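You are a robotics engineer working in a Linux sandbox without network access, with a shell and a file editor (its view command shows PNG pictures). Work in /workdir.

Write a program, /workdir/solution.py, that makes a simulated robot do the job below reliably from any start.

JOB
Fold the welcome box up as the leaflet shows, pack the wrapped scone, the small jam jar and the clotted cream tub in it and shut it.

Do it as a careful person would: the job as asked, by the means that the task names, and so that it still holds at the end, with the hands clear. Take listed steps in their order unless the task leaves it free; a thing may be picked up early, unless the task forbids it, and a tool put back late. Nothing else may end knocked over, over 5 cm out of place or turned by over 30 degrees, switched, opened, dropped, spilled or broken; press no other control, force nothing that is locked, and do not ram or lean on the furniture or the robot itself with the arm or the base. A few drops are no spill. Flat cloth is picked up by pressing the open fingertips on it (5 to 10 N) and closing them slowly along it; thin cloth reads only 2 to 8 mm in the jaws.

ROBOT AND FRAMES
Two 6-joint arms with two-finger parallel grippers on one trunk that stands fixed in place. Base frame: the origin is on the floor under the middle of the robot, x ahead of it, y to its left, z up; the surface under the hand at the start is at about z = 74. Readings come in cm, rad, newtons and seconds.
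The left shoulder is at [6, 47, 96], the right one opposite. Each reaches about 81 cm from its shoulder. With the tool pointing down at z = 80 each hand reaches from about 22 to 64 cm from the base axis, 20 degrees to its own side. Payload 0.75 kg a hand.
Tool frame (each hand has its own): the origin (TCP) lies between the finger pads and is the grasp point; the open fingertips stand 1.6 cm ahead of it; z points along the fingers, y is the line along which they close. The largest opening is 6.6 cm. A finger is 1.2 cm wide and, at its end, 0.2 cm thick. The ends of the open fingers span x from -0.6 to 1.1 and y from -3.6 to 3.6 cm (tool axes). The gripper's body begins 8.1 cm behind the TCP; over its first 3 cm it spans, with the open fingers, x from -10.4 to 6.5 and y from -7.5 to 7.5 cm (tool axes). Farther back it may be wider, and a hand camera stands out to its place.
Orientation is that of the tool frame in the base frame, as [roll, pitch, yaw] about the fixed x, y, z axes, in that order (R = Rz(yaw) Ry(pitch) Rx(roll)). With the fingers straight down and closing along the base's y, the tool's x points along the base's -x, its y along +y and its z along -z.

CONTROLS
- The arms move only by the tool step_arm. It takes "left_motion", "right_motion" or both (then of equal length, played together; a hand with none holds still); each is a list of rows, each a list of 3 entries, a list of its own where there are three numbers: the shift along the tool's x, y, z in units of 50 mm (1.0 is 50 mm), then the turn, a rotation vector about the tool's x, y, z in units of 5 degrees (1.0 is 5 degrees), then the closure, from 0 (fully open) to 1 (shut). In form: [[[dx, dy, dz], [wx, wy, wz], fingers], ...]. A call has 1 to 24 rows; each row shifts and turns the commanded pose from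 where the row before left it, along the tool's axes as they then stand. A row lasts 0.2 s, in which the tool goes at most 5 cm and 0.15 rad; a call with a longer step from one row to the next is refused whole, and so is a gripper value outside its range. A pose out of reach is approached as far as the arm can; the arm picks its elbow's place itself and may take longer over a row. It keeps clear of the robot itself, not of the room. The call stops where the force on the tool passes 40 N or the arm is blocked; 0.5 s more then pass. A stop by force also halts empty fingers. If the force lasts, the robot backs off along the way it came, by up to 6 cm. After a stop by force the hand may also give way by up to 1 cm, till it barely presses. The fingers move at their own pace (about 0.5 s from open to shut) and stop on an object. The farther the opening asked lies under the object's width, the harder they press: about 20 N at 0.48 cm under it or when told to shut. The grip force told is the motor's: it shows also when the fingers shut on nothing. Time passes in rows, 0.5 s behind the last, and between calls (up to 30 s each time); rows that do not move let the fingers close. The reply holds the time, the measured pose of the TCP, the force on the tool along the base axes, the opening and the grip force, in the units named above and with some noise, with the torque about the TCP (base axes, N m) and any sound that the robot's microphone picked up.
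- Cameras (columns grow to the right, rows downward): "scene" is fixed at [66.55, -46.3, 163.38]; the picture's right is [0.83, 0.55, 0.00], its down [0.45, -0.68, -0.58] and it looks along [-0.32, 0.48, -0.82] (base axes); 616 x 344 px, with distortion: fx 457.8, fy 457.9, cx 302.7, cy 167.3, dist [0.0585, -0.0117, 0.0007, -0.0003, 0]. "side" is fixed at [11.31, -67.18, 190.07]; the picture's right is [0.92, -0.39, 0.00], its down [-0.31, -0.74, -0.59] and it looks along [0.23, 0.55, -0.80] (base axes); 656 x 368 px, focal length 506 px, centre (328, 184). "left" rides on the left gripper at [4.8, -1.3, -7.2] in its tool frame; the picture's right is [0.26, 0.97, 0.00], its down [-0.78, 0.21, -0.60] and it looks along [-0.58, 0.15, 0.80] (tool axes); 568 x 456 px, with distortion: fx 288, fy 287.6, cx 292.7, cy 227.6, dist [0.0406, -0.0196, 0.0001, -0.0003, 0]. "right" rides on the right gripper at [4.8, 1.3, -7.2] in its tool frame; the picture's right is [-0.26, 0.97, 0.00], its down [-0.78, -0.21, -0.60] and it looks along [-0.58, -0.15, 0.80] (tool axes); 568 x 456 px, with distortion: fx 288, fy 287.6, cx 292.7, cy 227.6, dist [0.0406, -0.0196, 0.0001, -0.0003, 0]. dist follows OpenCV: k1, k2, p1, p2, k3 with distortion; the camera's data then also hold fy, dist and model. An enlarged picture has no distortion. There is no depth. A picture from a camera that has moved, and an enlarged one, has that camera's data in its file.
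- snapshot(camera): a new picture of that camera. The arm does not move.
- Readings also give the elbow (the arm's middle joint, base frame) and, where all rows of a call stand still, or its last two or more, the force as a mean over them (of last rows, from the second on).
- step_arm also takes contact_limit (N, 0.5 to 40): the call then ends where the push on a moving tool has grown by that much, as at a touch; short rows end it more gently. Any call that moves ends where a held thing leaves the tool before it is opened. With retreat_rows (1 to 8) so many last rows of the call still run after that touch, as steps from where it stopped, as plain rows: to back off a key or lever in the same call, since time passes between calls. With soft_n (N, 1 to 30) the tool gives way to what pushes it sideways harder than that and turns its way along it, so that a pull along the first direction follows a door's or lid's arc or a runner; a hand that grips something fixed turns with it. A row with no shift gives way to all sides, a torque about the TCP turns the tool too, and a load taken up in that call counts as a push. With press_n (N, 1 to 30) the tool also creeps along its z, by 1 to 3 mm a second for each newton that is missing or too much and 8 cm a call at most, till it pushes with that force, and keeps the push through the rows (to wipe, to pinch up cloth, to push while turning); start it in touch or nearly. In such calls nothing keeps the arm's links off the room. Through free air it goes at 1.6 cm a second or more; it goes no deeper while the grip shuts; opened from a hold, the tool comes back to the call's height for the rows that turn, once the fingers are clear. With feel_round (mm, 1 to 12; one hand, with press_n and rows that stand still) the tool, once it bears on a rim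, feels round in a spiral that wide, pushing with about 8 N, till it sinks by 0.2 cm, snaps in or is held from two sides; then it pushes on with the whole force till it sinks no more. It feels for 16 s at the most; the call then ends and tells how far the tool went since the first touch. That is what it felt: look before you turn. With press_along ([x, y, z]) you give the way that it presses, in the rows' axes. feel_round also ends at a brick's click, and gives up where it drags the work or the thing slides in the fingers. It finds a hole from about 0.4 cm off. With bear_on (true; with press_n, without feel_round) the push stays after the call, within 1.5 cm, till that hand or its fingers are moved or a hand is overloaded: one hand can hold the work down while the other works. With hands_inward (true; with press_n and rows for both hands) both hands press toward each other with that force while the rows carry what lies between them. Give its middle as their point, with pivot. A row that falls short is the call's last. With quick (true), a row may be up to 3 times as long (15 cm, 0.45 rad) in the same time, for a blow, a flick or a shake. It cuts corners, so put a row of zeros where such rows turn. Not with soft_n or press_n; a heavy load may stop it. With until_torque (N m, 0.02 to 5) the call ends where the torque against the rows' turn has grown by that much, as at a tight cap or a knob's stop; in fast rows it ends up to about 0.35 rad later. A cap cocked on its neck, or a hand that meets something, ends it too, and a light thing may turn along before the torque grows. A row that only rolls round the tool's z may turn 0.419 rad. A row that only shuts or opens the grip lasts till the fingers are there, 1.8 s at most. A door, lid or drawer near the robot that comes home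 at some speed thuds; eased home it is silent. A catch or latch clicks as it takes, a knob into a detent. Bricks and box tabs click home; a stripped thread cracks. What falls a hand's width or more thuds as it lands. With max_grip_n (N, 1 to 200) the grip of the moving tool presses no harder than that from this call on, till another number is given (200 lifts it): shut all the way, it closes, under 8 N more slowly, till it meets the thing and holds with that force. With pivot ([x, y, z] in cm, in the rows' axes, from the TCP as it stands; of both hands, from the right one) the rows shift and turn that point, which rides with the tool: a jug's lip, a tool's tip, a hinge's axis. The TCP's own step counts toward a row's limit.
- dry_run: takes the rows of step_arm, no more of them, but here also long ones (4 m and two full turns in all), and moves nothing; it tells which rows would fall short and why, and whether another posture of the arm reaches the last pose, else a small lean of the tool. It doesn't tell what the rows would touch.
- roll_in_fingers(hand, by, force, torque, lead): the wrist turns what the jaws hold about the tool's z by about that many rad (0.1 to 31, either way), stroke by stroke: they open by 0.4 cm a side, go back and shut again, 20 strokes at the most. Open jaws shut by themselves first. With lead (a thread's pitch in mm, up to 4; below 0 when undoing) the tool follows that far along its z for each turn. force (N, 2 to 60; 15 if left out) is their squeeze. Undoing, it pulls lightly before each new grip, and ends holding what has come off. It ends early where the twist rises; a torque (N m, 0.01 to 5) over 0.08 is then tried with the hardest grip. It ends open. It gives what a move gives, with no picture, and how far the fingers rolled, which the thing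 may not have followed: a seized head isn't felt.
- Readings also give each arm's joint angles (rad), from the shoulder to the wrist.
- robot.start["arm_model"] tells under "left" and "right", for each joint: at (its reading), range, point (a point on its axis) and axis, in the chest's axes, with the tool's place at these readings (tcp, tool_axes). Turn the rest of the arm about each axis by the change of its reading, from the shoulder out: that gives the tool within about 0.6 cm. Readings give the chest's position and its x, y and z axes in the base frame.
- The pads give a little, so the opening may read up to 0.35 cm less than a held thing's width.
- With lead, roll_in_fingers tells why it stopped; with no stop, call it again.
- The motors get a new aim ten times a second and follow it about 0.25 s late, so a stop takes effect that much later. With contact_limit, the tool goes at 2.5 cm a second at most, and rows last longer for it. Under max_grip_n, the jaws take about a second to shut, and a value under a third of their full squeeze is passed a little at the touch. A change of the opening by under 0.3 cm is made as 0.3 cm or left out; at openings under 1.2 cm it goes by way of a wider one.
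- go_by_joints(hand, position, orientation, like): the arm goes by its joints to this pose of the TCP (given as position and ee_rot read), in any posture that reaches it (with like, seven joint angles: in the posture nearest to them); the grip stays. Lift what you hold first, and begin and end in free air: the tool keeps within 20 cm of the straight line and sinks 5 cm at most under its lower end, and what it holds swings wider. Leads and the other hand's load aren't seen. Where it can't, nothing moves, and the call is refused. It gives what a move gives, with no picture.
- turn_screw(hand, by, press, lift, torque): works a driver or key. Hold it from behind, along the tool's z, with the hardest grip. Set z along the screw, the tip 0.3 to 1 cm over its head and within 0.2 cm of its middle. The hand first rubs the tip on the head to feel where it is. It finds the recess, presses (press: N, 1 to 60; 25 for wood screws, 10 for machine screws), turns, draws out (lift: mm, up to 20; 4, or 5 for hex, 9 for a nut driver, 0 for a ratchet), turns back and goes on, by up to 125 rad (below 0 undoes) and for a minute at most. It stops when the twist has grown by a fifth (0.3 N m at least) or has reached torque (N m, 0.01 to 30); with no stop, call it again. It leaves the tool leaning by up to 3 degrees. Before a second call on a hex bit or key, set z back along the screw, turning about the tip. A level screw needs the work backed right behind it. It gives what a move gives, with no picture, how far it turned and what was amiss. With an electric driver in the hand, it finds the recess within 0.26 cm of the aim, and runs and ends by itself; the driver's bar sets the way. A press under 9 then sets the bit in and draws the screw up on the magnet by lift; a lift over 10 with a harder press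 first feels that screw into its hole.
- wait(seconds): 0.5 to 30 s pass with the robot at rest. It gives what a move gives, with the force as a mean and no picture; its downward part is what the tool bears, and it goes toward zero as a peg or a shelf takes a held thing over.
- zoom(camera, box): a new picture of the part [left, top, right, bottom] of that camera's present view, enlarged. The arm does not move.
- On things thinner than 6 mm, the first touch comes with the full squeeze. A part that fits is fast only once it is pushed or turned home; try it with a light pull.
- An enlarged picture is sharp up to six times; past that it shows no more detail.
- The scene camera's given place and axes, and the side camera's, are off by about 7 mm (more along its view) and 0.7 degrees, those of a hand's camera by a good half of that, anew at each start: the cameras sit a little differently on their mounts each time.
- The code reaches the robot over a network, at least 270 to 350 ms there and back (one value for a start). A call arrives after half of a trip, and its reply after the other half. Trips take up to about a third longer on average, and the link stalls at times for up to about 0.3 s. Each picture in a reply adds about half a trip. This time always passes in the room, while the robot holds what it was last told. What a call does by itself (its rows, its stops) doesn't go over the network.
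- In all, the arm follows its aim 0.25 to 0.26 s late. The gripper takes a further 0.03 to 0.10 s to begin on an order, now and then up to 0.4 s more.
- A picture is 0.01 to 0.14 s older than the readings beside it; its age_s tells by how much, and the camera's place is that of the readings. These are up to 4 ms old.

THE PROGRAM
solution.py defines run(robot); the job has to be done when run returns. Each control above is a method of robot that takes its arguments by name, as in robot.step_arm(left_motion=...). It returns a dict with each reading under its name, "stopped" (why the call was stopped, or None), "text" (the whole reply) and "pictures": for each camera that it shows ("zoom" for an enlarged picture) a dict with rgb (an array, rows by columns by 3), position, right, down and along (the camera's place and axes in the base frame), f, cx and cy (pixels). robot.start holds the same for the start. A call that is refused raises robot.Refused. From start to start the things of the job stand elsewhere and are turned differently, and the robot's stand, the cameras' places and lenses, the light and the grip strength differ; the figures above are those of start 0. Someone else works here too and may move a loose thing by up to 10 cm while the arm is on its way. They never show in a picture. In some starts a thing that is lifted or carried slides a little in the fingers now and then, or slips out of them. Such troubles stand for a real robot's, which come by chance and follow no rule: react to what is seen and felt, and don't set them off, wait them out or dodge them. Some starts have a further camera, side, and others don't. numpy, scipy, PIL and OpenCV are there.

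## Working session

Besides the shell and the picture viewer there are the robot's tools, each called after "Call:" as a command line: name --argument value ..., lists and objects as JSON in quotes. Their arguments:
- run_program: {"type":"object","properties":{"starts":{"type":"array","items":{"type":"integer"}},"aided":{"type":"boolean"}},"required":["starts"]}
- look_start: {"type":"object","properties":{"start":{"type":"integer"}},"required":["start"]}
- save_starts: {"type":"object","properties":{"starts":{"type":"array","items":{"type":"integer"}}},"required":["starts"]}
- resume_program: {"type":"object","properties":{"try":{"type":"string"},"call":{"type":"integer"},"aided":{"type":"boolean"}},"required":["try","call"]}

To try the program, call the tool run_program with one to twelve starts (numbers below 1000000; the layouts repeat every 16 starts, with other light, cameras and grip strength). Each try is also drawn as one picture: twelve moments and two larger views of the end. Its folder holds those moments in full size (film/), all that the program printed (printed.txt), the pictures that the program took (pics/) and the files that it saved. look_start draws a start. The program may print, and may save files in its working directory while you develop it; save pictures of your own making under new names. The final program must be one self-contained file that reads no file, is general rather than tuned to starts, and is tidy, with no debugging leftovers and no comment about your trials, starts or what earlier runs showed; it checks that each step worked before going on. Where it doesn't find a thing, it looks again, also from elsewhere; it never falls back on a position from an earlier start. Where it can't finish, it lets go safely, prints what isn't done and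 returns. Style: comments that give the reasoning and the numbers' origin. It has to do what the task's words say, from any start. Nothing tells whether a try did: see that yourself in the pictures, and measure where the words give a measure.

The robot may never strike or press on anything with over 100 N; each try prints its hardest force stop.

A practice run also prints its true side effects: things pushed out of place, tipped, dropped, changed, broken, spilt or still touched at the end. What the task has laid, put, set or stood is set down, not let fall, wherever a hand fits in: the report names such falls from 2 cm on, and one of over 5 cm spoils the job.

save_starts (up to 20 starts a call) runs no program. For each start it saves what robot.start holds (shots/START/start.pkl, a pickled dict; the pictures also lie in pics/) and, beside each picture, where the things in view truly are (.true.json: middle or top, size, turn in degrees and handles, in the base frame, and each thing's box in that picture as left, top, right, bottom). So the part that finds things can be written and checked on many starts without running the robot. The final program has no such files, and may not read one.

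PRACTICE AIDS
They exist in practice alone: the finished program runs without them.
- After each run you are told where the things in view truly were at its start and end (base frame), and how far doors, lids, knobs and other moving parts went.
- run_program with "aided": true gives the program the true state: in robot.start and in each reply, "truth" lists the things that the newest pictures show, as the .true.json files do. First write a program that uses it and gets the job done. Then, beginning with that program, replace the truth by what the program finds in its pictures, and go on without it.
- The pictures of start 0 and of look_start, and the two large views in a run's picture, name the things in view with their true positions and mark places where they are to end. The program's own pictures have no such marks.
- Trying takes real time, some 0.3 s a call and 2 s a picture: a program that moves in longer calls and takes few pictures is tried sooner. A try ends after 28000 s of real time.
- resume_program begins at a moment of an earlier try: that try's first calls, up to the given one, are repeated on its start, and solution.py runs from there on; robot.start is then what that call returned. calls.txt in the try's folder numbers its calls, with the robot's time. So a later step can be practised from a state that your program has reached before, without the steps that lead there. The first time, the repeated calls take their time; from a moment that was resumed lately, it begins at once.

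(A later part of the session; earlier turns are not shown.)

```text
truly, at the end (base frame, cm): welcome box middle [35.5, 1.9, 74.1], turned -1.0 degrees; wrapped scone middle [32.5, 3.8, 75.8], turned -66.0 degrees; welcome box inside top [35.5, 2.0, 74.3], turned -1.0 degrees; small jam jar middle [39.2, 4.2, 75.9], turned 161.0 degrees; clotted cream tub middle [35.5, -1.4, 75.6], turned -3.0 degrees; welcome box back wall middle [35.7, 10.1, 76.8], turned to 87.8 degrees (shut 90.0, open 0.0); welcome box left back ear middle [30.0, 9.8, 76.8], turned to 89.5 degrees (shut 90.0, open 0.0); welcome box right back ear middle [41.3, 9.6, 76.7], turned to 89.5 degrees (shut 90.0, open 0.0); welcome box wall top middle [35.4, -6.0, 79.4], turned to 93.0 degrees (shut 90.0, open 0.0); welcome box front wall middle [35.4, -6.3, 76.8], turned to 89.5 degrees (shut 90.0, open 0.0); welcome box inner wall middle [35.4, -5.6, 76.8], turned to 86.3 degrees (shut 90.0, open 0.0); welcome box right front ear middle [41.0, -6.1, 76.7], turned to 89.6 degrees (shut 90.0, open 0.0); welcome box left front ear middle [29.7, -5.9, 76.8], turned to 89.6 degrees (shut 90.0, open 0.0); welcome box lid middle [35.6, 2.6, 79.1], turned to 94.7 degrees (shut 90.0, open 0.0); welcome box lid flap middle [35.4, -5.1, 76.6], turned to 85.1 degrees (shut 90.0, open 0.0); welcome box left lid wing middle [27.5, 2.5, 77.1], turned to 93.6 degrees (shut 90.0, open 0.0)
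truly, parts that move: welcome box left front ear turns from 90 (shut) to 0 (open) degrees: -0 at the start, -74.3 to 153.2 on the way, 89.6 at the end; welcome box left side turns from 90 (shut) to 0 (open) degrees: -0 at the start, -0.7 to 159.7 on the way, 90.8 at the end; welcome box front wall turns from 90 (shut) to 0 (open) degrees: -0 at the start, -0 to 90.6 on the way, 89.5 at the end; welcome box wall top turns from 90 (shut) to 0 (open) degrees: -0 at the start, -0 to 95 on the way, 93 at the end; welcome box inner wall turns from 90 (shut) to 0 (open) degrees: -0 at the start, -0 to 135.3 on the way, 86.3 at the end; welcome box left back ear turns from 90 (shut) to 0 (open) degrees: 0 at the start, -74.3 to 155.2 on the way, 89.5 at the end; welcome box back wall turns from 90 (shut) to 0 (open) degrees: -0 at the start, -2.4 to 90.5 on the way, 87.8 at the end; welcome box right front ear turns from 90 (shut) to 0 (open) degrees: -0 at the start, -76.9 to 157.2 on the way, 89.6 at the end
Trying to calibrate the arms: stopped in row 5 (left hand): the held thing left the tool; the commanded pose is now the measured one
Trying to lift the near side: the flat box could not be gripped
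Trying to pack the tub: the tub is not where it was
The box is folded, packed and shut.

start 333: the program ran to its end; ended at 1485 s after 656 calls; force stops 0; side effects: none; picture: runs/095_start333/film.png
truly, at the start (base frame, cm): welcome box middle [36.5, 9.6, 74.1], turned 8.0 degrees; wrapped scone middle [56.1, -11.2, 75.5], turned 140.0 degrees; welcome box inside top [36.5, 9.8, 74.3], turned 8.0 degrees; small jam jar middle [37.9, -16.4, 75.6], turned 19.0 degrees; clotted cream tub middle [36.8, -26.2, 75.3], turned -172.0 degrees; welcome box back wall middle [34.9, 20.3, 74.1], turned to -0.0 degrees (shut 90.0, open 0.0); welcome box left side middle [25.3, 8.0, 74.1], turned to -0.0 degrees (shut 90.0, open 0.0); welcome box left back ear middle [23.7, 18.6, 74.1], turned to 0.0 degrees (shut 90.0, open 0.0); welcome box right side middle [47.7, 11.3, 74.1], turned to -0.0 degrees (shut 90.0, open 0.0); welcome box front wall middle [38.1, -1.1, 74.1], turned to -0.0 degrees (shut 90.0, open 0.0); welcome box right back ear middle [46.1, 21.9, 74.1], turned to 0.0 degrees (shut 90.0, open 0.0); welcome box lid middle [33.4, 30.5, 74.1], turned to 0.0 degrees (shut 90.0, open 0.0); welcome box left front ear middle [26.9, -2.7, 74.1], turned to -0.0 degrees (shut 90.0, open 0.0); welcome box wall top middle [38.5, -4.0, 74.1], turned to -0.0 degrees (shut 90.0, open 0.0); welcome box left lid wing middle [23.2, 29.4, 74.1], turned to 0.0 degrees (shut 90.0, open 0.0); welcome box right front ear middle [49.2, 0.6, 74.1], turned to -0.0 degrees (shut 90.0, open 0.0)
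truly, at the end (base frame, cm): welcome box middle [35.4, 2.2, 74.1], turned 0.0 degrees; wrapped scone middle [31.8, 4.4, 75.8], turned 102.0 degrees; welcome box inside top [35.4, 2.4, 74.3], turned 0.0 degrees; small jam jar middle [39.1, 4.6, 75.9], turned 13.0 degrees; clotted cream tub middle [35.4, -1.2, 75.6], turned -116.0 degrees; welcome box back wall middle [35.4, 10.5, 76.8], turned to 87.8 degrees (shut 90.0, open 0.0); welcome box right back ear middle [41.0, 10.1, 76.7], turned to 89.5 degrees (shut 90.0, open 0.0); welcome box left back ear middle [29.7, 10.0, 76.7], turned to 89.5 degrees (shut 90.0, open 0.0); welcome box wall top middle [35.5, -5.6, 79.4], turned to 92.7 degrees (shut 90.0, open 0.0); welcome box front wall middle [35.5, -6.0, 76.8], turned to 89.5 degrees (shut 90.0, open 0.0); welcome box inner wall middle [35.4, -5.2, 76.8], turned to 86.6 degrees (shut 90.0, open 0.0); welcome box right front ear middle [41.1, -5.6, 76.7], turned to 89.6 degrees (shut 90.0, open 0.0); welcome box left front ear middle [29.8, -5.6, 76.7], turned to 89.6 degrees (shut 90.0, open 0.0); welcome box lid middle [35.4, 2.9, 79.1], turned to 94.7 degrees (shut 90.0, open 0.0); welcome box lid flap middle [35.4, -4.8, 76.6], turned to 85.1 degrees (shut 90.0, open 0.0); welcome box right lid wing middle [43.4, 2.7, 77.1], turned to 94.2 degrees (shut 90.0, open 0.0)
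truly, parts that move: welcome box back wall turns from 90 (shut) to 0 (open) degrees: -0 at the start, -2.4 to 90.5 on the way, 87.8 at the end; welcome box left side turns from 90 (shut) to 0 (open) degrees: -0 at the start, -0 to 159.6 on the way, 91.3 at the end; welcome box left back ear turns from 90 (shut) to 0 (open) degrees: 0 at the start, -74 to 154.4 on the way, 89.5 at the end; welcome box right side turns from 90 (shut) to 0 (open) degrees: -0 at the start, -0 to 160.7 on the way, 91.4 at the end; welcome box front wall turns from 90 (shut) to 0 (open) degrees: -0 at the start, -0 to 90.6 on the way, 89.5 at the end; welcome box right back ear turns from 90 (shut) to 0 (open) degrees: 0 at the start, -77.7 to 157.6 on the way, 89.5 at the end; welcome box lid turns from 90 (shut) to 0 (open) degrees: 0 at the start, -1.3 to 94.7 on the way, 94.7 at the end; welcome box left front ear turns from 90 (shut) to 0 (open) degrees: -0 at the start, -74 to 151.1 on the way, 89.6 at the end
The box is folded, packed and shut.

start 334: the program ran to its end; ended at 1611 s after 723 calls; force stops 0; side effects: none; picture: runs/095_start334/film.png
truly, at the start (base frame, cm): welcome box middle [45.4, 21.7, 74.1], turned 17.0 degrees; wrapped scone middle [50.4, -3.2, 75.5], turned 89.0 degrees; welcome box inside top [45.4, 21.9, 74.3], turned 17.0 degrees; small jam jar middle [29.7, 8.1, 75.6], turned 77.0 degrees; clotted cream tub middle [44.1, -12.8, 75.3], turned -24.0 degrees; welcome box left side middle [34.6, 18.5, 74.1], turned to -0.0 degrees (shut 90.0, open 0.0); welcome box left back ear middle [31.5, 28.8, 74.1], turned to 0.0 degrees (shut 90.0, open 0.0); welcome box left front ear middle [37.7, 8.2, 74.1], turned to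 -0.0 degrees (shut 90.0, open 0.0); welcome box back wall middle [42.3, 32.1, 74.1], turned to -0.0 degrees (shut 90.0, open 0.0); welcome box inner wall middle [50.3, 5.7, 74.1], turned to -0.0 degrees (shut 90.0, open 0.0); welcome box wall top middle [49.4, 8.5, 74.1], turned to -0.0 degrees (shut 90.0, open 0.0); welcome box left lid wing middle [29.5, 39.3, 74.1], turned to 0.0 degrees (shut 90.0, open 0.0); welcome box front wall middle [48.6, 11.3, 74.1], turned to -0.0 degrees (shut 90.0, open 0.0); welcome box lid middle [39.4, 42.0, 74.1], turned to 0.0 degrees (shut 90.0, open 0.0); welcome box right side middle [56.3, 25.0, 74.1], turned to -0.0 degrees (shut 90.0, open 0.0); welcome box right back ear middle [53.2, 35.3, 74.1], turned to 0.0 degrees (shut 90.0, open 0.0)
truly, at the end (base frame, cm): welcome box middle [35.8, 2.4, 74.1], turned 0.0 degrees; wrapped scone middle [32.7, 4.6, 75.8], turned 44.0 degrees; welcome box inside top [35.8, 2.6, 74.3], turned 0.0 degrees; small jam jar middle [39.7, 5.2, 75.9], turned 49.0 degrees; clotted cream tub middle [35.9, -1.0, 75.6], turned 24.0 degrees; welcome box back wall middle [35.8, 10.7, 76.8], turned to 87.8 degrees (shut 90.0, open 0.0); welcome box right back ear middle [41.5, 10.3, 76.8], turned to 89.5 degrees (shut 90.0, open 0.0); welcome box left back ear middle [30.1, 10.2, 76.7], turned to 89.5 degrees (shut 90.0, open 0.0); welcome box wall top middle [35.8, -5.4, 79.4], turned to 92.9 degrees (shut 90.0, open 0.0); welcome box front wall middle [35.8, -5.8, 76.8], turned to 89.5 degrees (shut 90.0, open 0.0); welcome box inner wall middle [35.8, -5.1, 76.8], turned to 86.3 degrees (shut 90.0, open 0.0); welcome box right front ear middle [41.5, -5.4, 76.8], turned to 89.6 degrees (shut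 90.0, open 0.0); welcome box lid middle [35.8, 3.1, 79.1], turned to 94.7 degrees (shut 90.0, open 0.0); welcome box left front ear middle [30.2, -5.4, 76.7], turned to 89.6 degrees (shut 90.0, open 0.0); welcome box lid flap middle [35.8, -4.6, 76.6], turned to 85.1 degrees (shut 90.0, open 0.0); welcome box right lid wing middle [43.9, 2.9, 77.1], turned to 94.0 degrees (shut 90.0, open 0.0)
truly, parts that move: welcome box left side turns from 90 (shut) to 0 (open) degrees: -0 at the start, -0.2 to 159.7 on the way, 91.2 at the end; welcome box left back ear turns from 90 (shut) to 0 (open) degrees: 0 at the start, -74.4 to 153.6 on the way, 89.5 at the end; welcome box left front ear turns from 90 (shut) to 0 (open) degrees: -0 at the start, -74.5 to 154.8 on the way, 89.6 at the end; welcome box back wall turns from 90 (shut) to 0 (open) degrees: -0 at the start, -2.3 to 90.5 on the way, 87.8 at the end; welcome box inner wall turns from 90 (shut) to 0 (open) degrees: -0 at the start, -0 to 133.6 on the way, 86.3 at the end; welcome box wall top turns from 90 (shut) to 0 (open) degrees: -0 at the start, -0 to 94.8 on the way, 92.9 at the end; welcome box left lid wing turns from 90 (shut) to 0 (open) degrees: 0 at the start, 0 to 172 on the way, 94 at the end; welcome box front wall turns from 90 (shut) to 0 (open) degrees: -0 at the start, -0 to 90.6 on the way, 89.5 at the end
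The box is folded, packed and shut.

start 321: the program ran to its end; ended at 1516 s after 657 calls; force stops 0; side effects: none; picture: runs/095_start321/film.png
truly, at the start (base frame, cm): welcome box middle [36.4, 11.7, 74.1], turned -16.0 degrees; wrapped scone middle [51.1, -14.9, 75.5], turned -105.0 degrees; welcome box inside top [36.4, 11.9, 74.3], turned -16.0 degrees; small jam jar middle [60.1, 5.5, 75.6], turned -19.0 degrees; clotted cream tub middle [30.2, -15.6, 75.3], turned -141.0 degrees; welcome box inner wall middle [31.8, -4.4, 74.1], turned to -0.0 degrees (shut 90.0, open 0.0); welcome box wall top middle [32.6, -1.6, 74.1], turned to -0.0 degrees (shut 90.0, open 0.0); welcome box left side middle [25.5, 14.8, 74.1], turned to -0.0 degrees (shut 90.0, open 0.0); welcome box front wall middle [33.4, 1.3, 74.1], turned to -0.0 degrees (shut 90.0, open 0.0); welcome box back wall middle [39.4, 22.1, 74.1], turned to -0.0 degrees (shut 90.0, open 0.0); welcome box left back ear middle [28.5, 25.2, 74.1], turned to 0.0 degrees (shut 90.0, open 0.0); welcome box right front ear middle [44.3, -1.7, 74.1], turned to -0.0 degrees (shut 90.0, open 0.0); welcome box left front ear middle [22.6, 4.5, 74.1], turned to -0.0 degrees (shut 90.0, open 0.0); welcome box right side middle [47.3, 8.6, 74.1], turned to -0.0 degrees (shut 90.0, open 0.0); welcome box right back ear middle [50.2, 18.9, 74.1], turned to 0.0 degrees (shut 90.0, open 0.0); welcome box lid middle [42.2, 32.0, 74.1], turned to 0.0 degrees (shut 90.0, open 0.0)
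truly, at the end (base frame, cm): welcome box middle [35.5, 2.2, 74.1], turned 1.0 degrees; wrapped scone middle [31.9, 4.1, 75.8], turned -140.0 degrees; welcome box inside top [35.5, 2.4, 74.3], turned 1.0 degrees; small jam jar middle [39.1, 4.3, 75.9], turned -36.0 degrees; clotted cream tub middle [35.7, -1.1, 75.6], turned -103.0 degrees; welcome box back wall middle [35.4, 10.5, 76.8], turned to 87.8 degrees (shut 90.0, open 0.0); welcome box right back ear middle [41.1, 10.1, 76.8], turned to 90.5 degrees (shut 90.0, open 0.0); welcome box left back ear middle [29.8, 9.9, 76.7], turned to 90.6 degrees (shut 90.0, open 0.0); welcome box wall top middle [35.6, -5.6, 79.4], turned to 92.9 degrees (shut 90.0, open 0.0); welcome box front wall middle [35.6, -6.0, 76.8], turned to 89.5 degrees (shut 90.0, open 0.0); welcome box inner wall middle [35.6, -5.3, 76.8], turned to 86.3 degrees (shut 90.0, open 0.0); welcome box right front ear middle [41.3, -5.6, 76.8], turned to 89.6 degrees (shut 90.0, open 0.0); welcome box lid middle [35.5, 2.9, 79.1], turned to 94.6 degrees (shut 90.0, open 0.0); welcome box left front ear middle [30.0, -5.7, 76.7], turned to 89.6 degrees (shut 90.0, open 0.0); welcome box lid flap middle [35.6, -4.8, 76.6], turned to 85.1 degrees (shut 90.0, open 0.0); welcome box right lid wing middle [43.6, 2.8, 77.1], turned to 94.3 degrees (shut 90.0, open 0.0)
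truly, parts that move: welcome box inner wall turns from 90 (shut) to 0 (open) degrees: -0 at the start, -0 to 134.5 on the way, 86.3 at the end; welcome box wall top turns from 90 (shut) to 0 (open) degrees: -0 at the start, -0 to 94.4 on the way, 92.9 at the end; welcome box left side turns from 90 (shut) to 0 (open) degrees: -0 at the start, -0.3 to 159.2 on the way, 91.3 at the end; welcome box front wall turns from 90 (shut) to 0 (open) degrees: -0 at the start, -0 to 90.6 on the way, 89.5 at the end; welcome box back wall turns from 90 (shut) to 0 (open) degrees: -0 at the start, -2.3 to 90.5 on the way, 87.8 at the end; welcome box left back ear turns from 90 (shut) to 0 (open) degrees: 0 at the start, -72.7 to 154.9 on the way, 90.6 at the end; welcome box right front ear turns from 90 (shut) to 0 (open) degrees: -0 at the start, -78 to 157.5 on the way, 89.6 at the end; welcome box left front ear turns from 90 (shut) to 0 (open) degrees: -0 at the start, -72.7 to 151.9 on the way, 89.6 at the end
The box is folded, packed and shut.

start 327: the program ran to its end; ended at 1815 s after 788 calls; force stops 0; side effects: none; picture: runs/095_start327/film.png
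truly, at the start (base frame, cm): welcome box middle [38.1, 24.6, 74.1], turned 26.0 degrees; wrapped scone middle [43.4, -4.2, 75.5], turned 8.0 degrees; welcome box inside top [38.1, 24.7, 74.3], turned 26.0 degrees; small jam jar middle [30.4, -10.7, 75.6], turned -1.0 degrees; clotted cream tub middle [50.9, -16.0, 75.3], turned -80.0 degrees; welcome box left side middle [28.0, 19.6, 74.1], turned to -0.0 degrees (shut 90.0, open 0.0); welcome box back wall middle [33.4, 34.3, 74.1], turned to -0.0 degrees (shut 90.0, open 0.0); welcome box left back ear middle [23.3, 29.3, 74.1], turned to 0.0 degrees (shut 90.0, open 0.0); welcome box front wall middle [42.9, 14.8, 74.1], turned to -0.0 degrees (shut 90.0, open 0.0); welcome box left front ear middle [32.7, 9.9, 74.1], turned to -0.0 degrees (shut 90.0, open 0.0); welcome box right side middle [48.3, 29.5, 74.1], turned to -0.0 degrees (shut 90.0, open 0.0); welcome box wall top middle [44.2, 12.1, 74.1], turned to -0.0 degrees (shut 90.0, open 0.0); welcome box right back ear middle [43.6, 39.2, 74.1], turned to 0.0 degrees (shut 90.0, open 0.0); welcome box inner wall middle [45.4, 9.5, 74.1], turned to -0.0 degrees (shut 90.0, open 0.0); welcome box lid middle [28.9, 43.6, 74.1], turned to 0.0 degrees (shut 90.0, open 0.0); welcome box right front ear middle [53.0, 19.8, 74.1], turned to -0.0 degrees (shut 90.0, open 0.0)
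truly, at the end (base frame, cm): welcome box middle [35.2, 2.4, 74.1], turned 0.0 degrees; wrapped scone middle [31.9, 4.7, 75.8], turned -41.0 degrees; welcome box inside top [35.2, 2.6, 74.3], turned 0.0 degrees; small jam jar middle [39.0, 4.7, 75.9], turned -20.0 degrees; clotted cream tub middle [35.1, -1.0, 75.6], turned -25.0 degrees; welcome box back wall middle [35.3, 10.7, 76.8], turned to 87.8 degrees (shut 90.0, open 0.0); welcome box right back ear middle [40.9, 10.2, 76.7], turned to 89.5 degrees (shut 90.0, open 0.0); welcome box left back ear middle [29.6, 10.3, 76.7], turned to 89.5 degrees (shut 90.0, open 0.0); welcome box wall top middle [35.2, -5.5, 79.4], turned to 93.1 degrees (shut 90.0, open 0.0); welcome box front wall middle [35.2, -5.8, 76.8], turned to 89.5 degrees (shut 90.0, open 0.0); leaflet middle [66.2, 24.4, 87.3], turned -81.0 degrees; welcome box inner wall middle [35.2, -5.1, 76.8], turned to 86.1 degrees (shut 90.0, open 0.0); welcome box right front ear middle [40.9, -5.5, 76.7], turned to 89.6 degrees (shut 90.0, open 0.0); welcome box lid middle [35.2, 3.1, 79.1], turned to 94.7 degrees (shut 90.0, open 0.0); welcome box left front ear middle [29.6, -5.4, 76.7], turned to 89.6 degrees (shut 90.0, open 0.0); welcome box lid flap middle [35.2, -4.6, 76.6], turned to 85.1 degrees (shut 90.0, open 0.0)
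truly, parts that move: welcome box left side turns from 90 (shut) to 0 (open) degrees: -0 at the start, -0 to 159.5 on the way, 91.2 at the end; welcome box back wall turns from 90 (shut) to 0 (open) degrees: -0 at the start, -2.3 to 90.5 on the way, 87.8 at the end; welcome box left back ear turns from 90 (shut) to 0 (open) degrees: 0 at the start, -73.6 to 157.8 on the way, 89.5 at the end; welcome box front wall turns from 90 (shut) to 0 (open) degrees: -0 at the start, -0.1 to 90.6 on the way, 89.5 at the end; welcome box left front ear turns from 90 (shut) to 0 (open) degrees: -0 at the start, -73.6 to 150.7 on the way, 89.6 at the end; welcome box right side turns from 90 (shut) to 0 (open) degrees: -0 at the start, -0.2 to 161 on the way, 91.2 at the end; welcome box wall top turns from 90 (shut) to 0 (open) degrees: -0 at the start, -0 to 95 on the way, 93.1 at the end; welcome box right back ear turns from 90 (shut) to 0 (open) degrees: 0 at the start, -78.5 to 157.9 on the way, 89.5 at the end
Trying to lift the far side: the flat box could not be gripped
The box is folded, packed and shut.

start 335: the program ran to its end; ended at 1604 s after 708 calls; force stops 0; side effects: none; picture: runs/095_start335/film.png
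truly, at the start (base frame, cm): welcome box middle [47.4, 28.8, 74.1], turned 17.0 degrees; wrapped scone middle [50.6, -2.9, 75.5], turned 67.0 degrees; welcome box inside top [47.3, 28.9, 74.3], turned 17.0 degrees; small jam jar middle [34.4, -7.2, 75.6], turned -163.0 degrees; clotted cream tub middle [59.3, 3.1, 75.3], turned 13.0 degrees; welcome box left side middle [36.5, 25.5, 74.1], turned to -0.0 degrees (shut 90.0, open 0.0); welcome box left front ear middle [39.6, 15.2, 74.1], turned to -0.0 degrees (shut 90.0, open 0.0); welcome box left back ear middle [33.5, 35.8, 74.1], turned to 0.0 degrees (shut 90.0, open 0.0); welcome box front wall middle [50.4, 18.4, 74.1], turned to -0.0 degrees (shut 90.0, open 0.0); welcome box inner wall middle [52.1, 12.7, 74.1], turned to -0.0 degrees (shut 90.0, open 0.0); welcome box wall top middle [51.3, 15.5, 74.1], turned to -0.0 degrees (shut 90.0, open 0.0); welcome box back wall middle [44.3, 39.1, 74.1], turned to -0.0 degrees (shut 90.0, open 0.0); welcome box right side middle [58.2, 32.0, 74.1], turned to -0.0 degrees (shut 90.0, open 0.0); welcome box left lid wing middle [31.4, 46.4, 74.1], turned to 0.0 degrees (shut 90.0, open 0.0); welcome box right front ear middle [61.2, 21.7, 74.1], turned to -0.0 degrees (shut 90.0, open 0.0); welcome box lid middle [41.3, 49.0, 74.1], turned to 0.0 degrees (shut 90.0, open 0.0)
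truly, at the end (base frame, cm): welcome box middle [35.9, 2.2, 74.1], turned -1.0 degrees; wrapped scone middle [32.5, 4.6, 75.8], turned 22.0 degrees; welcome box inside top [35.9, 2.4, 74.3], turned -1.0 degrees; small jam jar middle [39.5, 4.5, 75.9], turned 180.0 degrees; clotted cream tub middle [36.0, -1.2, 75.6], turned 51.0 degrees; welcome box back wall middle [36.0, 10.5, 76.8], turned to 87.8 degrees (shut 90.0, open 0.0); welcome box right back ear middle [41.6, 10.0, 76.7], turned to 89.5 degrees (shut 90.0, open 0.0); welcome box left back ear middle [30.3, 10.2, 76.7], turned to 89.5 degrees (shut 90.0, open 0.0); welcome box wall top middle [35.8, -5.6, 79.4], turned to 92.8 degrees (shut 90.0, open 0.0); welcome box front wall middle [35.8, -6.0, 76.8], turned to 89.5 degrees (shut 90.0, open 0.0); welcome box inner wall middle [35.8, -5.2, 76.8], turned to 86.4 degrees (shut 90.0, open 0.0); welcome box right front ear middle [41.4, -5.7, 76.7], turned to 89.6 degrees (shut 90.0, open 0.0); welcome box lid middle [35.9, 2.9, 79.1], turned to 94.7 degrees (shut 90.0, open 0.0); welcome box left front ear middle [30.1, -5.5, 76.7], turned to 89.6 degrees (shut 90.0, open 0.0); welcome box lid flap middle [35.8, -4.8, 76.6], turned to 85.1 degrees (shut 90.0, open 0.0); welcome box right lid wing middle [43.9, 2.6, 77.1], turned to 94.8 degrees (shut 90.0, open 0.0)
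truly, parts that move: welcome box left side turns from 90 (shut) to 0 (open) degrees: -0 at the start, -0.9 to 160 on the way, 91.3 at the end; welcome box left front ear turns from 90 (shut) to 0 (open) degrees: -0 at the start, -75.5 to 152 on the way, 89.6 at the end; welcome box left back ear turns from 90 (shut) to 0 (open) degrees: 0 at the start, -75.4 to 156.4 on the way, 89.5 at the end; welcome box front wall turns from 90 (shut) to 0 (open) degrees: -0 at the start, -0 to 90.6 on the way, 89.5 at the end; welcome box inner wall turns from 90 (shut) to 0 (open) degrees: -0 at the start, -0 to 135.4 on the way, 86.4 at the end; welcome box wall top turns from 90 (shut) to 0 (open) degrees: -0 at the start, -0 to 94.5 on the way, 92.8 at the end; welcome box back wall turns from 90 (shut) to 0 (open) degrees: -0 at the start, -2.3 to 90.5 on the way, 87.8 at the end; welcome box right side turns from 90 (shut) to 0 (open) degrees: -0 at the start, -0 to 160.8 on the way, 91.4 at the end
The box is folded, packed and shut.

start 332: the program ran to its end; ended at 2004 s after 901 calls; force stops 0; side effects: none; picture: runs/095_start332/film.png
truly, at the start (base frame, cm): welcome box middle [38.6, 21.2, 74.1], turned 4.0 degrees; wrapped scone middle [41.2, -9.7, 75.5], turned 165.0 degrees; welcome box inside top [38.6, 21.4, 74.3], turned 4.0 degrees; small jam jar middle [53.9, -17.1, 75.6], turned -145.0 degrees; clotted cream tub middle [28.3, -16.8, 75.3], turned -138.0 degrees; welcome box left side middle [27.3, 20.5, 74.1], turned to -0.0 degrees (shut 90.0, open 0.0); welcome box left front ear middle [28.0, 9.8, 74.1], turned to -0.0 degrees (shut 90.0, open 0.0); welcome box front wall middle [39.3, 10.4, 74.1], turned to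 -0.0 degrees (shut 90.0, open 0.0); welcome box wall top middle [39.5, 7.5, 74.1], turned to -0.0 degrees (shut 90.0, open 0.0); welcome box inner wall middle [39.6, 4.5, 74.1], turned to -0.0 degrees (shut 90.0, open 0.0); welcome box left back ear middle [26.6, 31.3, 74.1], turned to 0.0 degrees (shut 90.0, open 0.0); welcome box back wall middle [37.9, 32.1, 74.1], turned to -0.0 degrees (shut 90.0, open 0.0); welcome box right side middle [49.9, 22.0, 74.1], turned to -0.0 degrees (shut 90.0, open 0.0); welcome box right front ear middle [50.5, 11.2, 74.1], turned to -0.0 degrees (shut 90.0, open 0.0); welcome box right back ear middle [49.2, 32.7, 74.1], turned to 0.0 degrees (shut 90.0, open 0.0); welcome box left lid wing middle [27.0, 42.0, 74.1], turned to 0.0 degrees (shut 90.0, open 0.0)
truly, at the end (base frame, cm): welcome box middle [35.8, 2.0, 74.1], turned 1.0 degrees; wrapped scone middle [32.5, 4.3, 75.8], turned 118.0 degrees; welcome box inside top [35.8, 2.2, 74.3], turned 1.0 degrees; small jam jar middle [39.5, 4.8, 75.9], turned -138.0 degrees; clotted cream tub middle [35.8, -1.0, 75.6], turned -101.0 degrees; welcome box back wall middle [35.6, 10.3, 76.8], turned to 87.8 degrees (shut 90.0, open 0.0); welcome box right back ear middle [41.3, 10.0, 76.7], turned to 89.5 degrees (shut 90.0, open 0.0); welcome box left back ear middle [29.9, 9.8, 76.8], turned to 89.5 degrees (shut 90.0, open 0.0); welcome box wall top middle [35.9, -5.8, 79.4], turned to 93.0 degrees (shut 90.0, open 0.0); welcome box front wall middle [35.9, -6.2, 76.8], turned to 89.5 degrees (shut 90.0, open 0.0); welcome box inner wall middle [35.9, -5.4, 76.8], turned to 86.2 degrees (shut 90.0, open 0.0); welcome box right front ear middle [41.5, -5.7, 76.7], turned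 to 89.6 degrees (shut 90.0, open 0.0); welcome box left front ear middle [30.2, -5.9, 76.8], turned to 89.6 degrees (shut 90.0, open 0.0); welcome box lid flap middle [35.9, -5.0, 76.6], turned to 85.1 degrees (shut 90.0, open 0.0); welcome box lid middle [35.8, 2.7, 79.1], turned to 94.7 degrees (shut 90.0, open 0.0); welcome box right lid wing middle [43.8, 2.6, 77.1], turned to 94.4 degrees (shut 90.0, open 0.0)
truly, parts that move: welcome box left side turns from 90 (shut) to 0 (open) degrees: -0 at the start, -0 to 159.5 on the way, 89.7 at the end; welcome box left front ear turns from 90 (shut) to 0 (open) degrees: -0 at the start, -73.8 to 153.3 on the way, 89.6 at the end; welcome box front wall turns from 90 (shut) to 0 (open) degrees: -0 at the start, -0 to 90.6 on the way, 89.5 at the end; welcome box wall top turns from 90 (shut) to 0 (open) degrees: -0 at the start, -0 to 94.7 on the way, 93 at the end; welcome box inner wall turns from 90 (shut) to 0 (open) degrees: -0 at the start, -0 to 135.8 on the way, 86.2 at the end; welcome box left back ear turns from 90 (shut) to 0 (open) degrees: 0 at the start, -73.8 to 155.1 on the way, 89.5 at the end; welcome box back wall turns from 90 (shut) to 0 (open) degrees: -0 at the start, -2.2 to 90.5 on the way, 87.8 at the end; welcome box right side turns from 90 (shut) to 0 (open) degrees: -0 at the start, -0 to 161 on the way, 91.4 at the end
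Trying to pack the scone: the scone was moved
The box is folded, packed and shut.
```

```bash
cd /workdir; cmp solution.py dev/final_095.py && cmp solution.py runs/095_start329/solution.py && echo "final file = file that ran"; grep -n -E "open\(|pickle|truth|say\(|note\(" solution.py | head; grep -h "Trying" runs/095_*/printed.txt | cut -c1-110; python3 - <<'EOF'
import glob, numpy as np
from PIL import Image
ims=[]
for d in sorted(glob.glob('runs/095_start*')):
    f=sorted(glob.glob(d+'/pics/*_right.png'))[-1]
    ims.append(Image.open(f).convert('RGB').resize((340,273)))
W=Image.new('RGB',(340*4,273*3))
for k,im in enumerate(ims): W.paste(im,(340*(k%4),273*(k//4)))
W.save('/tmp/ends.png')
print([p.split('/')[-1] for p in sorted(glob.glob('runs/095_start329/pics/*.png'))][-26:])
EOF
tail -175 runs/095_start329/calls.txt | grep -n snapshot | head -30 | tr '\n' ';'
```

```text
final file = file that ran
Trying to lift the far side: the flat box could not be gripped
Trying to pack the scone: stopped in row 12 (right hand): the held thing left the tool; the commanded pose is 
Trying to pack the scone: the scone is not where it was
Trying to calibrate the arms: stopped in row 5 (left hand): the held thing left the tool; the commanded pose i
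Trying to lift the near side: the flat box could not be gripped
Trying to pack the tub: the tub is not where it was
Trying to pack the scone: the scone was moved
['625_right.png', '630_right.png', '633_right.png', '642_right.png', '644_right.png', '646_right.png', '649_left.png', '652_right.png', '655_right.png', '661_right.png', '663_right.png', '665_right.png', '668_left.png', '672_right.png', '675_right.png', '678_right.png', '686_right.png', '690_right.png', '693_right.png', '701_right.png', '705_right.png', '707_right.png', '716_right.png', '724_left.png', '756_left.png', '759_right.png']
2:524 1181.9 s snapshot;5:527 1191.7 s snapshot;13:535 1211.8 s snapshot;41:563 1289.4 s snapshot;44:566 1298.1 s snapshot;48:570 1306.0 s snapshot;51:573 1308.8 s snapshot;60:582 1325.0 s snapshot;62:584 1328.1 s snapshot;64:586 1330.2 s snapshot;67:589 1337.6 s snapshot;70:592 1345.0 s snapshot;73:595 1350.7 s snapshot;79:601 1359.4 s snapshot;81:603 1362.7 s snapshot;83:605 1364.8 s snapshot;86:608 1372.8 s snapshot;89:611 1380.8 s snapshot;92:614 1386.3 s snapshot;95:617 1389.1 s snapshot;103:625 1405.9 s snapshot;107:629 1412.5 s snapshot;110:632 1415.3 s snapshot;118:640 1433.5 s snapshot;122:644 1440.1 s snapshot;124:646 1441.8 s snapshot;132:654 1458.8 s snapshot;140:662 1477.5 s snapshot;171:693 1548.3 s snapshot;174:696 1556.3 s snapshot;
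```

View /tmp/ends.png

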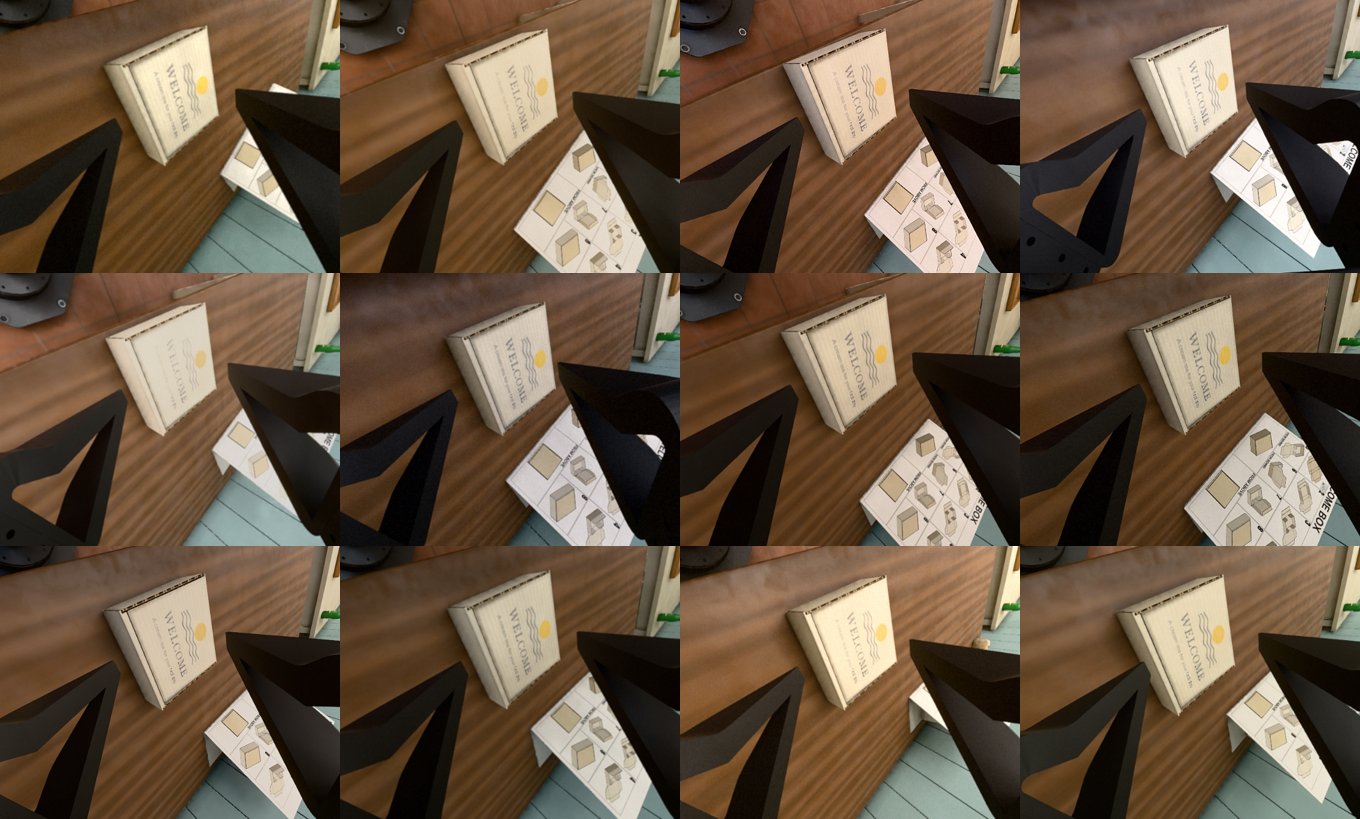

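```bash
cd /workdir && ls runs/095_start329/pics/*.png | sed 's#.*/##' | tr '\n' ' ' | tail -c 620; echo; sed -n 572,620p runs/095_start329/calls.txt | tr '\n' ';'
```

```text
png 387_right.png 397_right.png 424_left.png 428_right.png 435_right.png 472_left.png 476_right.png 484_left.png 513_left.png 516_right.png 528_left.png 531_right.png 539_left.png 567_left.png 570_right.png 582_left.png 585_right.png 593_left.png 622_left.png 625_right.png 630_right.png 633_right.png 642_right.png 644_right.png 646_right.png 649_left.png 652_right.png 655_right.png 661_right.png 663_right.png 665_right.png 668_left.png 672_right.png 675_right.png 678_right.png 686_right.png 690_right.png 693_right.png 701_right.png 705_right.png 707_right.png 716_right.png 724_left.png 756_left.png 759_right.png 
572 1308.5 s step_arm;573 1308.8 s snapshot;574 1310.6 s step_arm;575 1313.5 s step_arm;576 1317.3 s step_arm;577 1318.9 s step_arm;578 1320.5 s step_arm;579 1321.6 s step_arm;580 1322.8 s step_arm;581 1324.7 s step_arm;582 1325.0 s snapshot;583 1327.8 s step_arm;584 1328.1 s snapshot;585 1329.9 s step_arm;586 1330.2 s snapshot;587 1334.0 s step_arm;588 1337.3 s step_arm;589 1337.6 s snapshot;590 1341.0 s step_arm;591 1344.7 s step_arm;592 1345.0 s snapshot;593 1348.5 s step_arm;594 1350.4 s step_arm;595 1350.7 s snapshot;596 1352.5 s step_arm;597 1354.2 s step_arm;598 1355.2 s step_arm;599 1356.5 s step_arm;600 1359.1 s step_arm;601 1359.4 s snapshot;602 1362.4 s step_arm;603 1362.7 s snapshot;604 1364.5 s step_arm;605 1364.8 s snapshot;606 1368.6 s step_arm;607 1372.5 s step_arm;608 1372.8 s snapshot;609 1376.8 s step_arm;610 1380.5 s step_arm;611 1380.8 s snapshot;612 1384.2 s step_arm;613 1386.0 s step_arm;614 1386.3 s snapshot;615 1387.8 s step_arm;616 1388.8 s step_arm;617 1389.1 s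 snapshot;618 1390.9 s step_arm;619 1394.0 s step_arm;620 1397.6 s step_arm;
```

```bash
cd /workdir/runs/095_start329/pics && python3 - <<'EOF'
from PIL import Image, ImageDraw
fs=['633_right','642_right','644_right','646_right','655_right','661_right','663_right','678_right']
W=Image.new('RGB',(340*4,273*2))
for k,f in enumerate(fs):
    im=Image.open(f+'.png').convert('RGB').resize((340,273)); ImageDraw.Draw(im).text((4,4),f,fill=(255,255,0)); W.paste(im,(340*(k%4),273*(k//4)))
W.save('/tmp/slip.png')
EOF
```

```text
(no output)
```

View /tmp/slip.png

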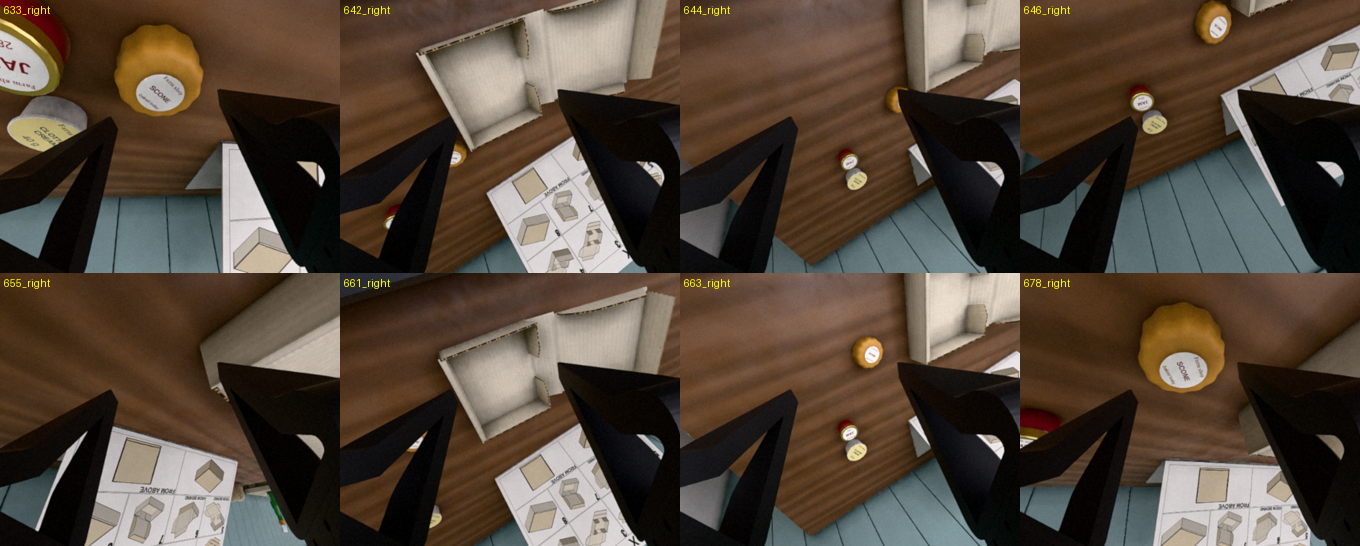

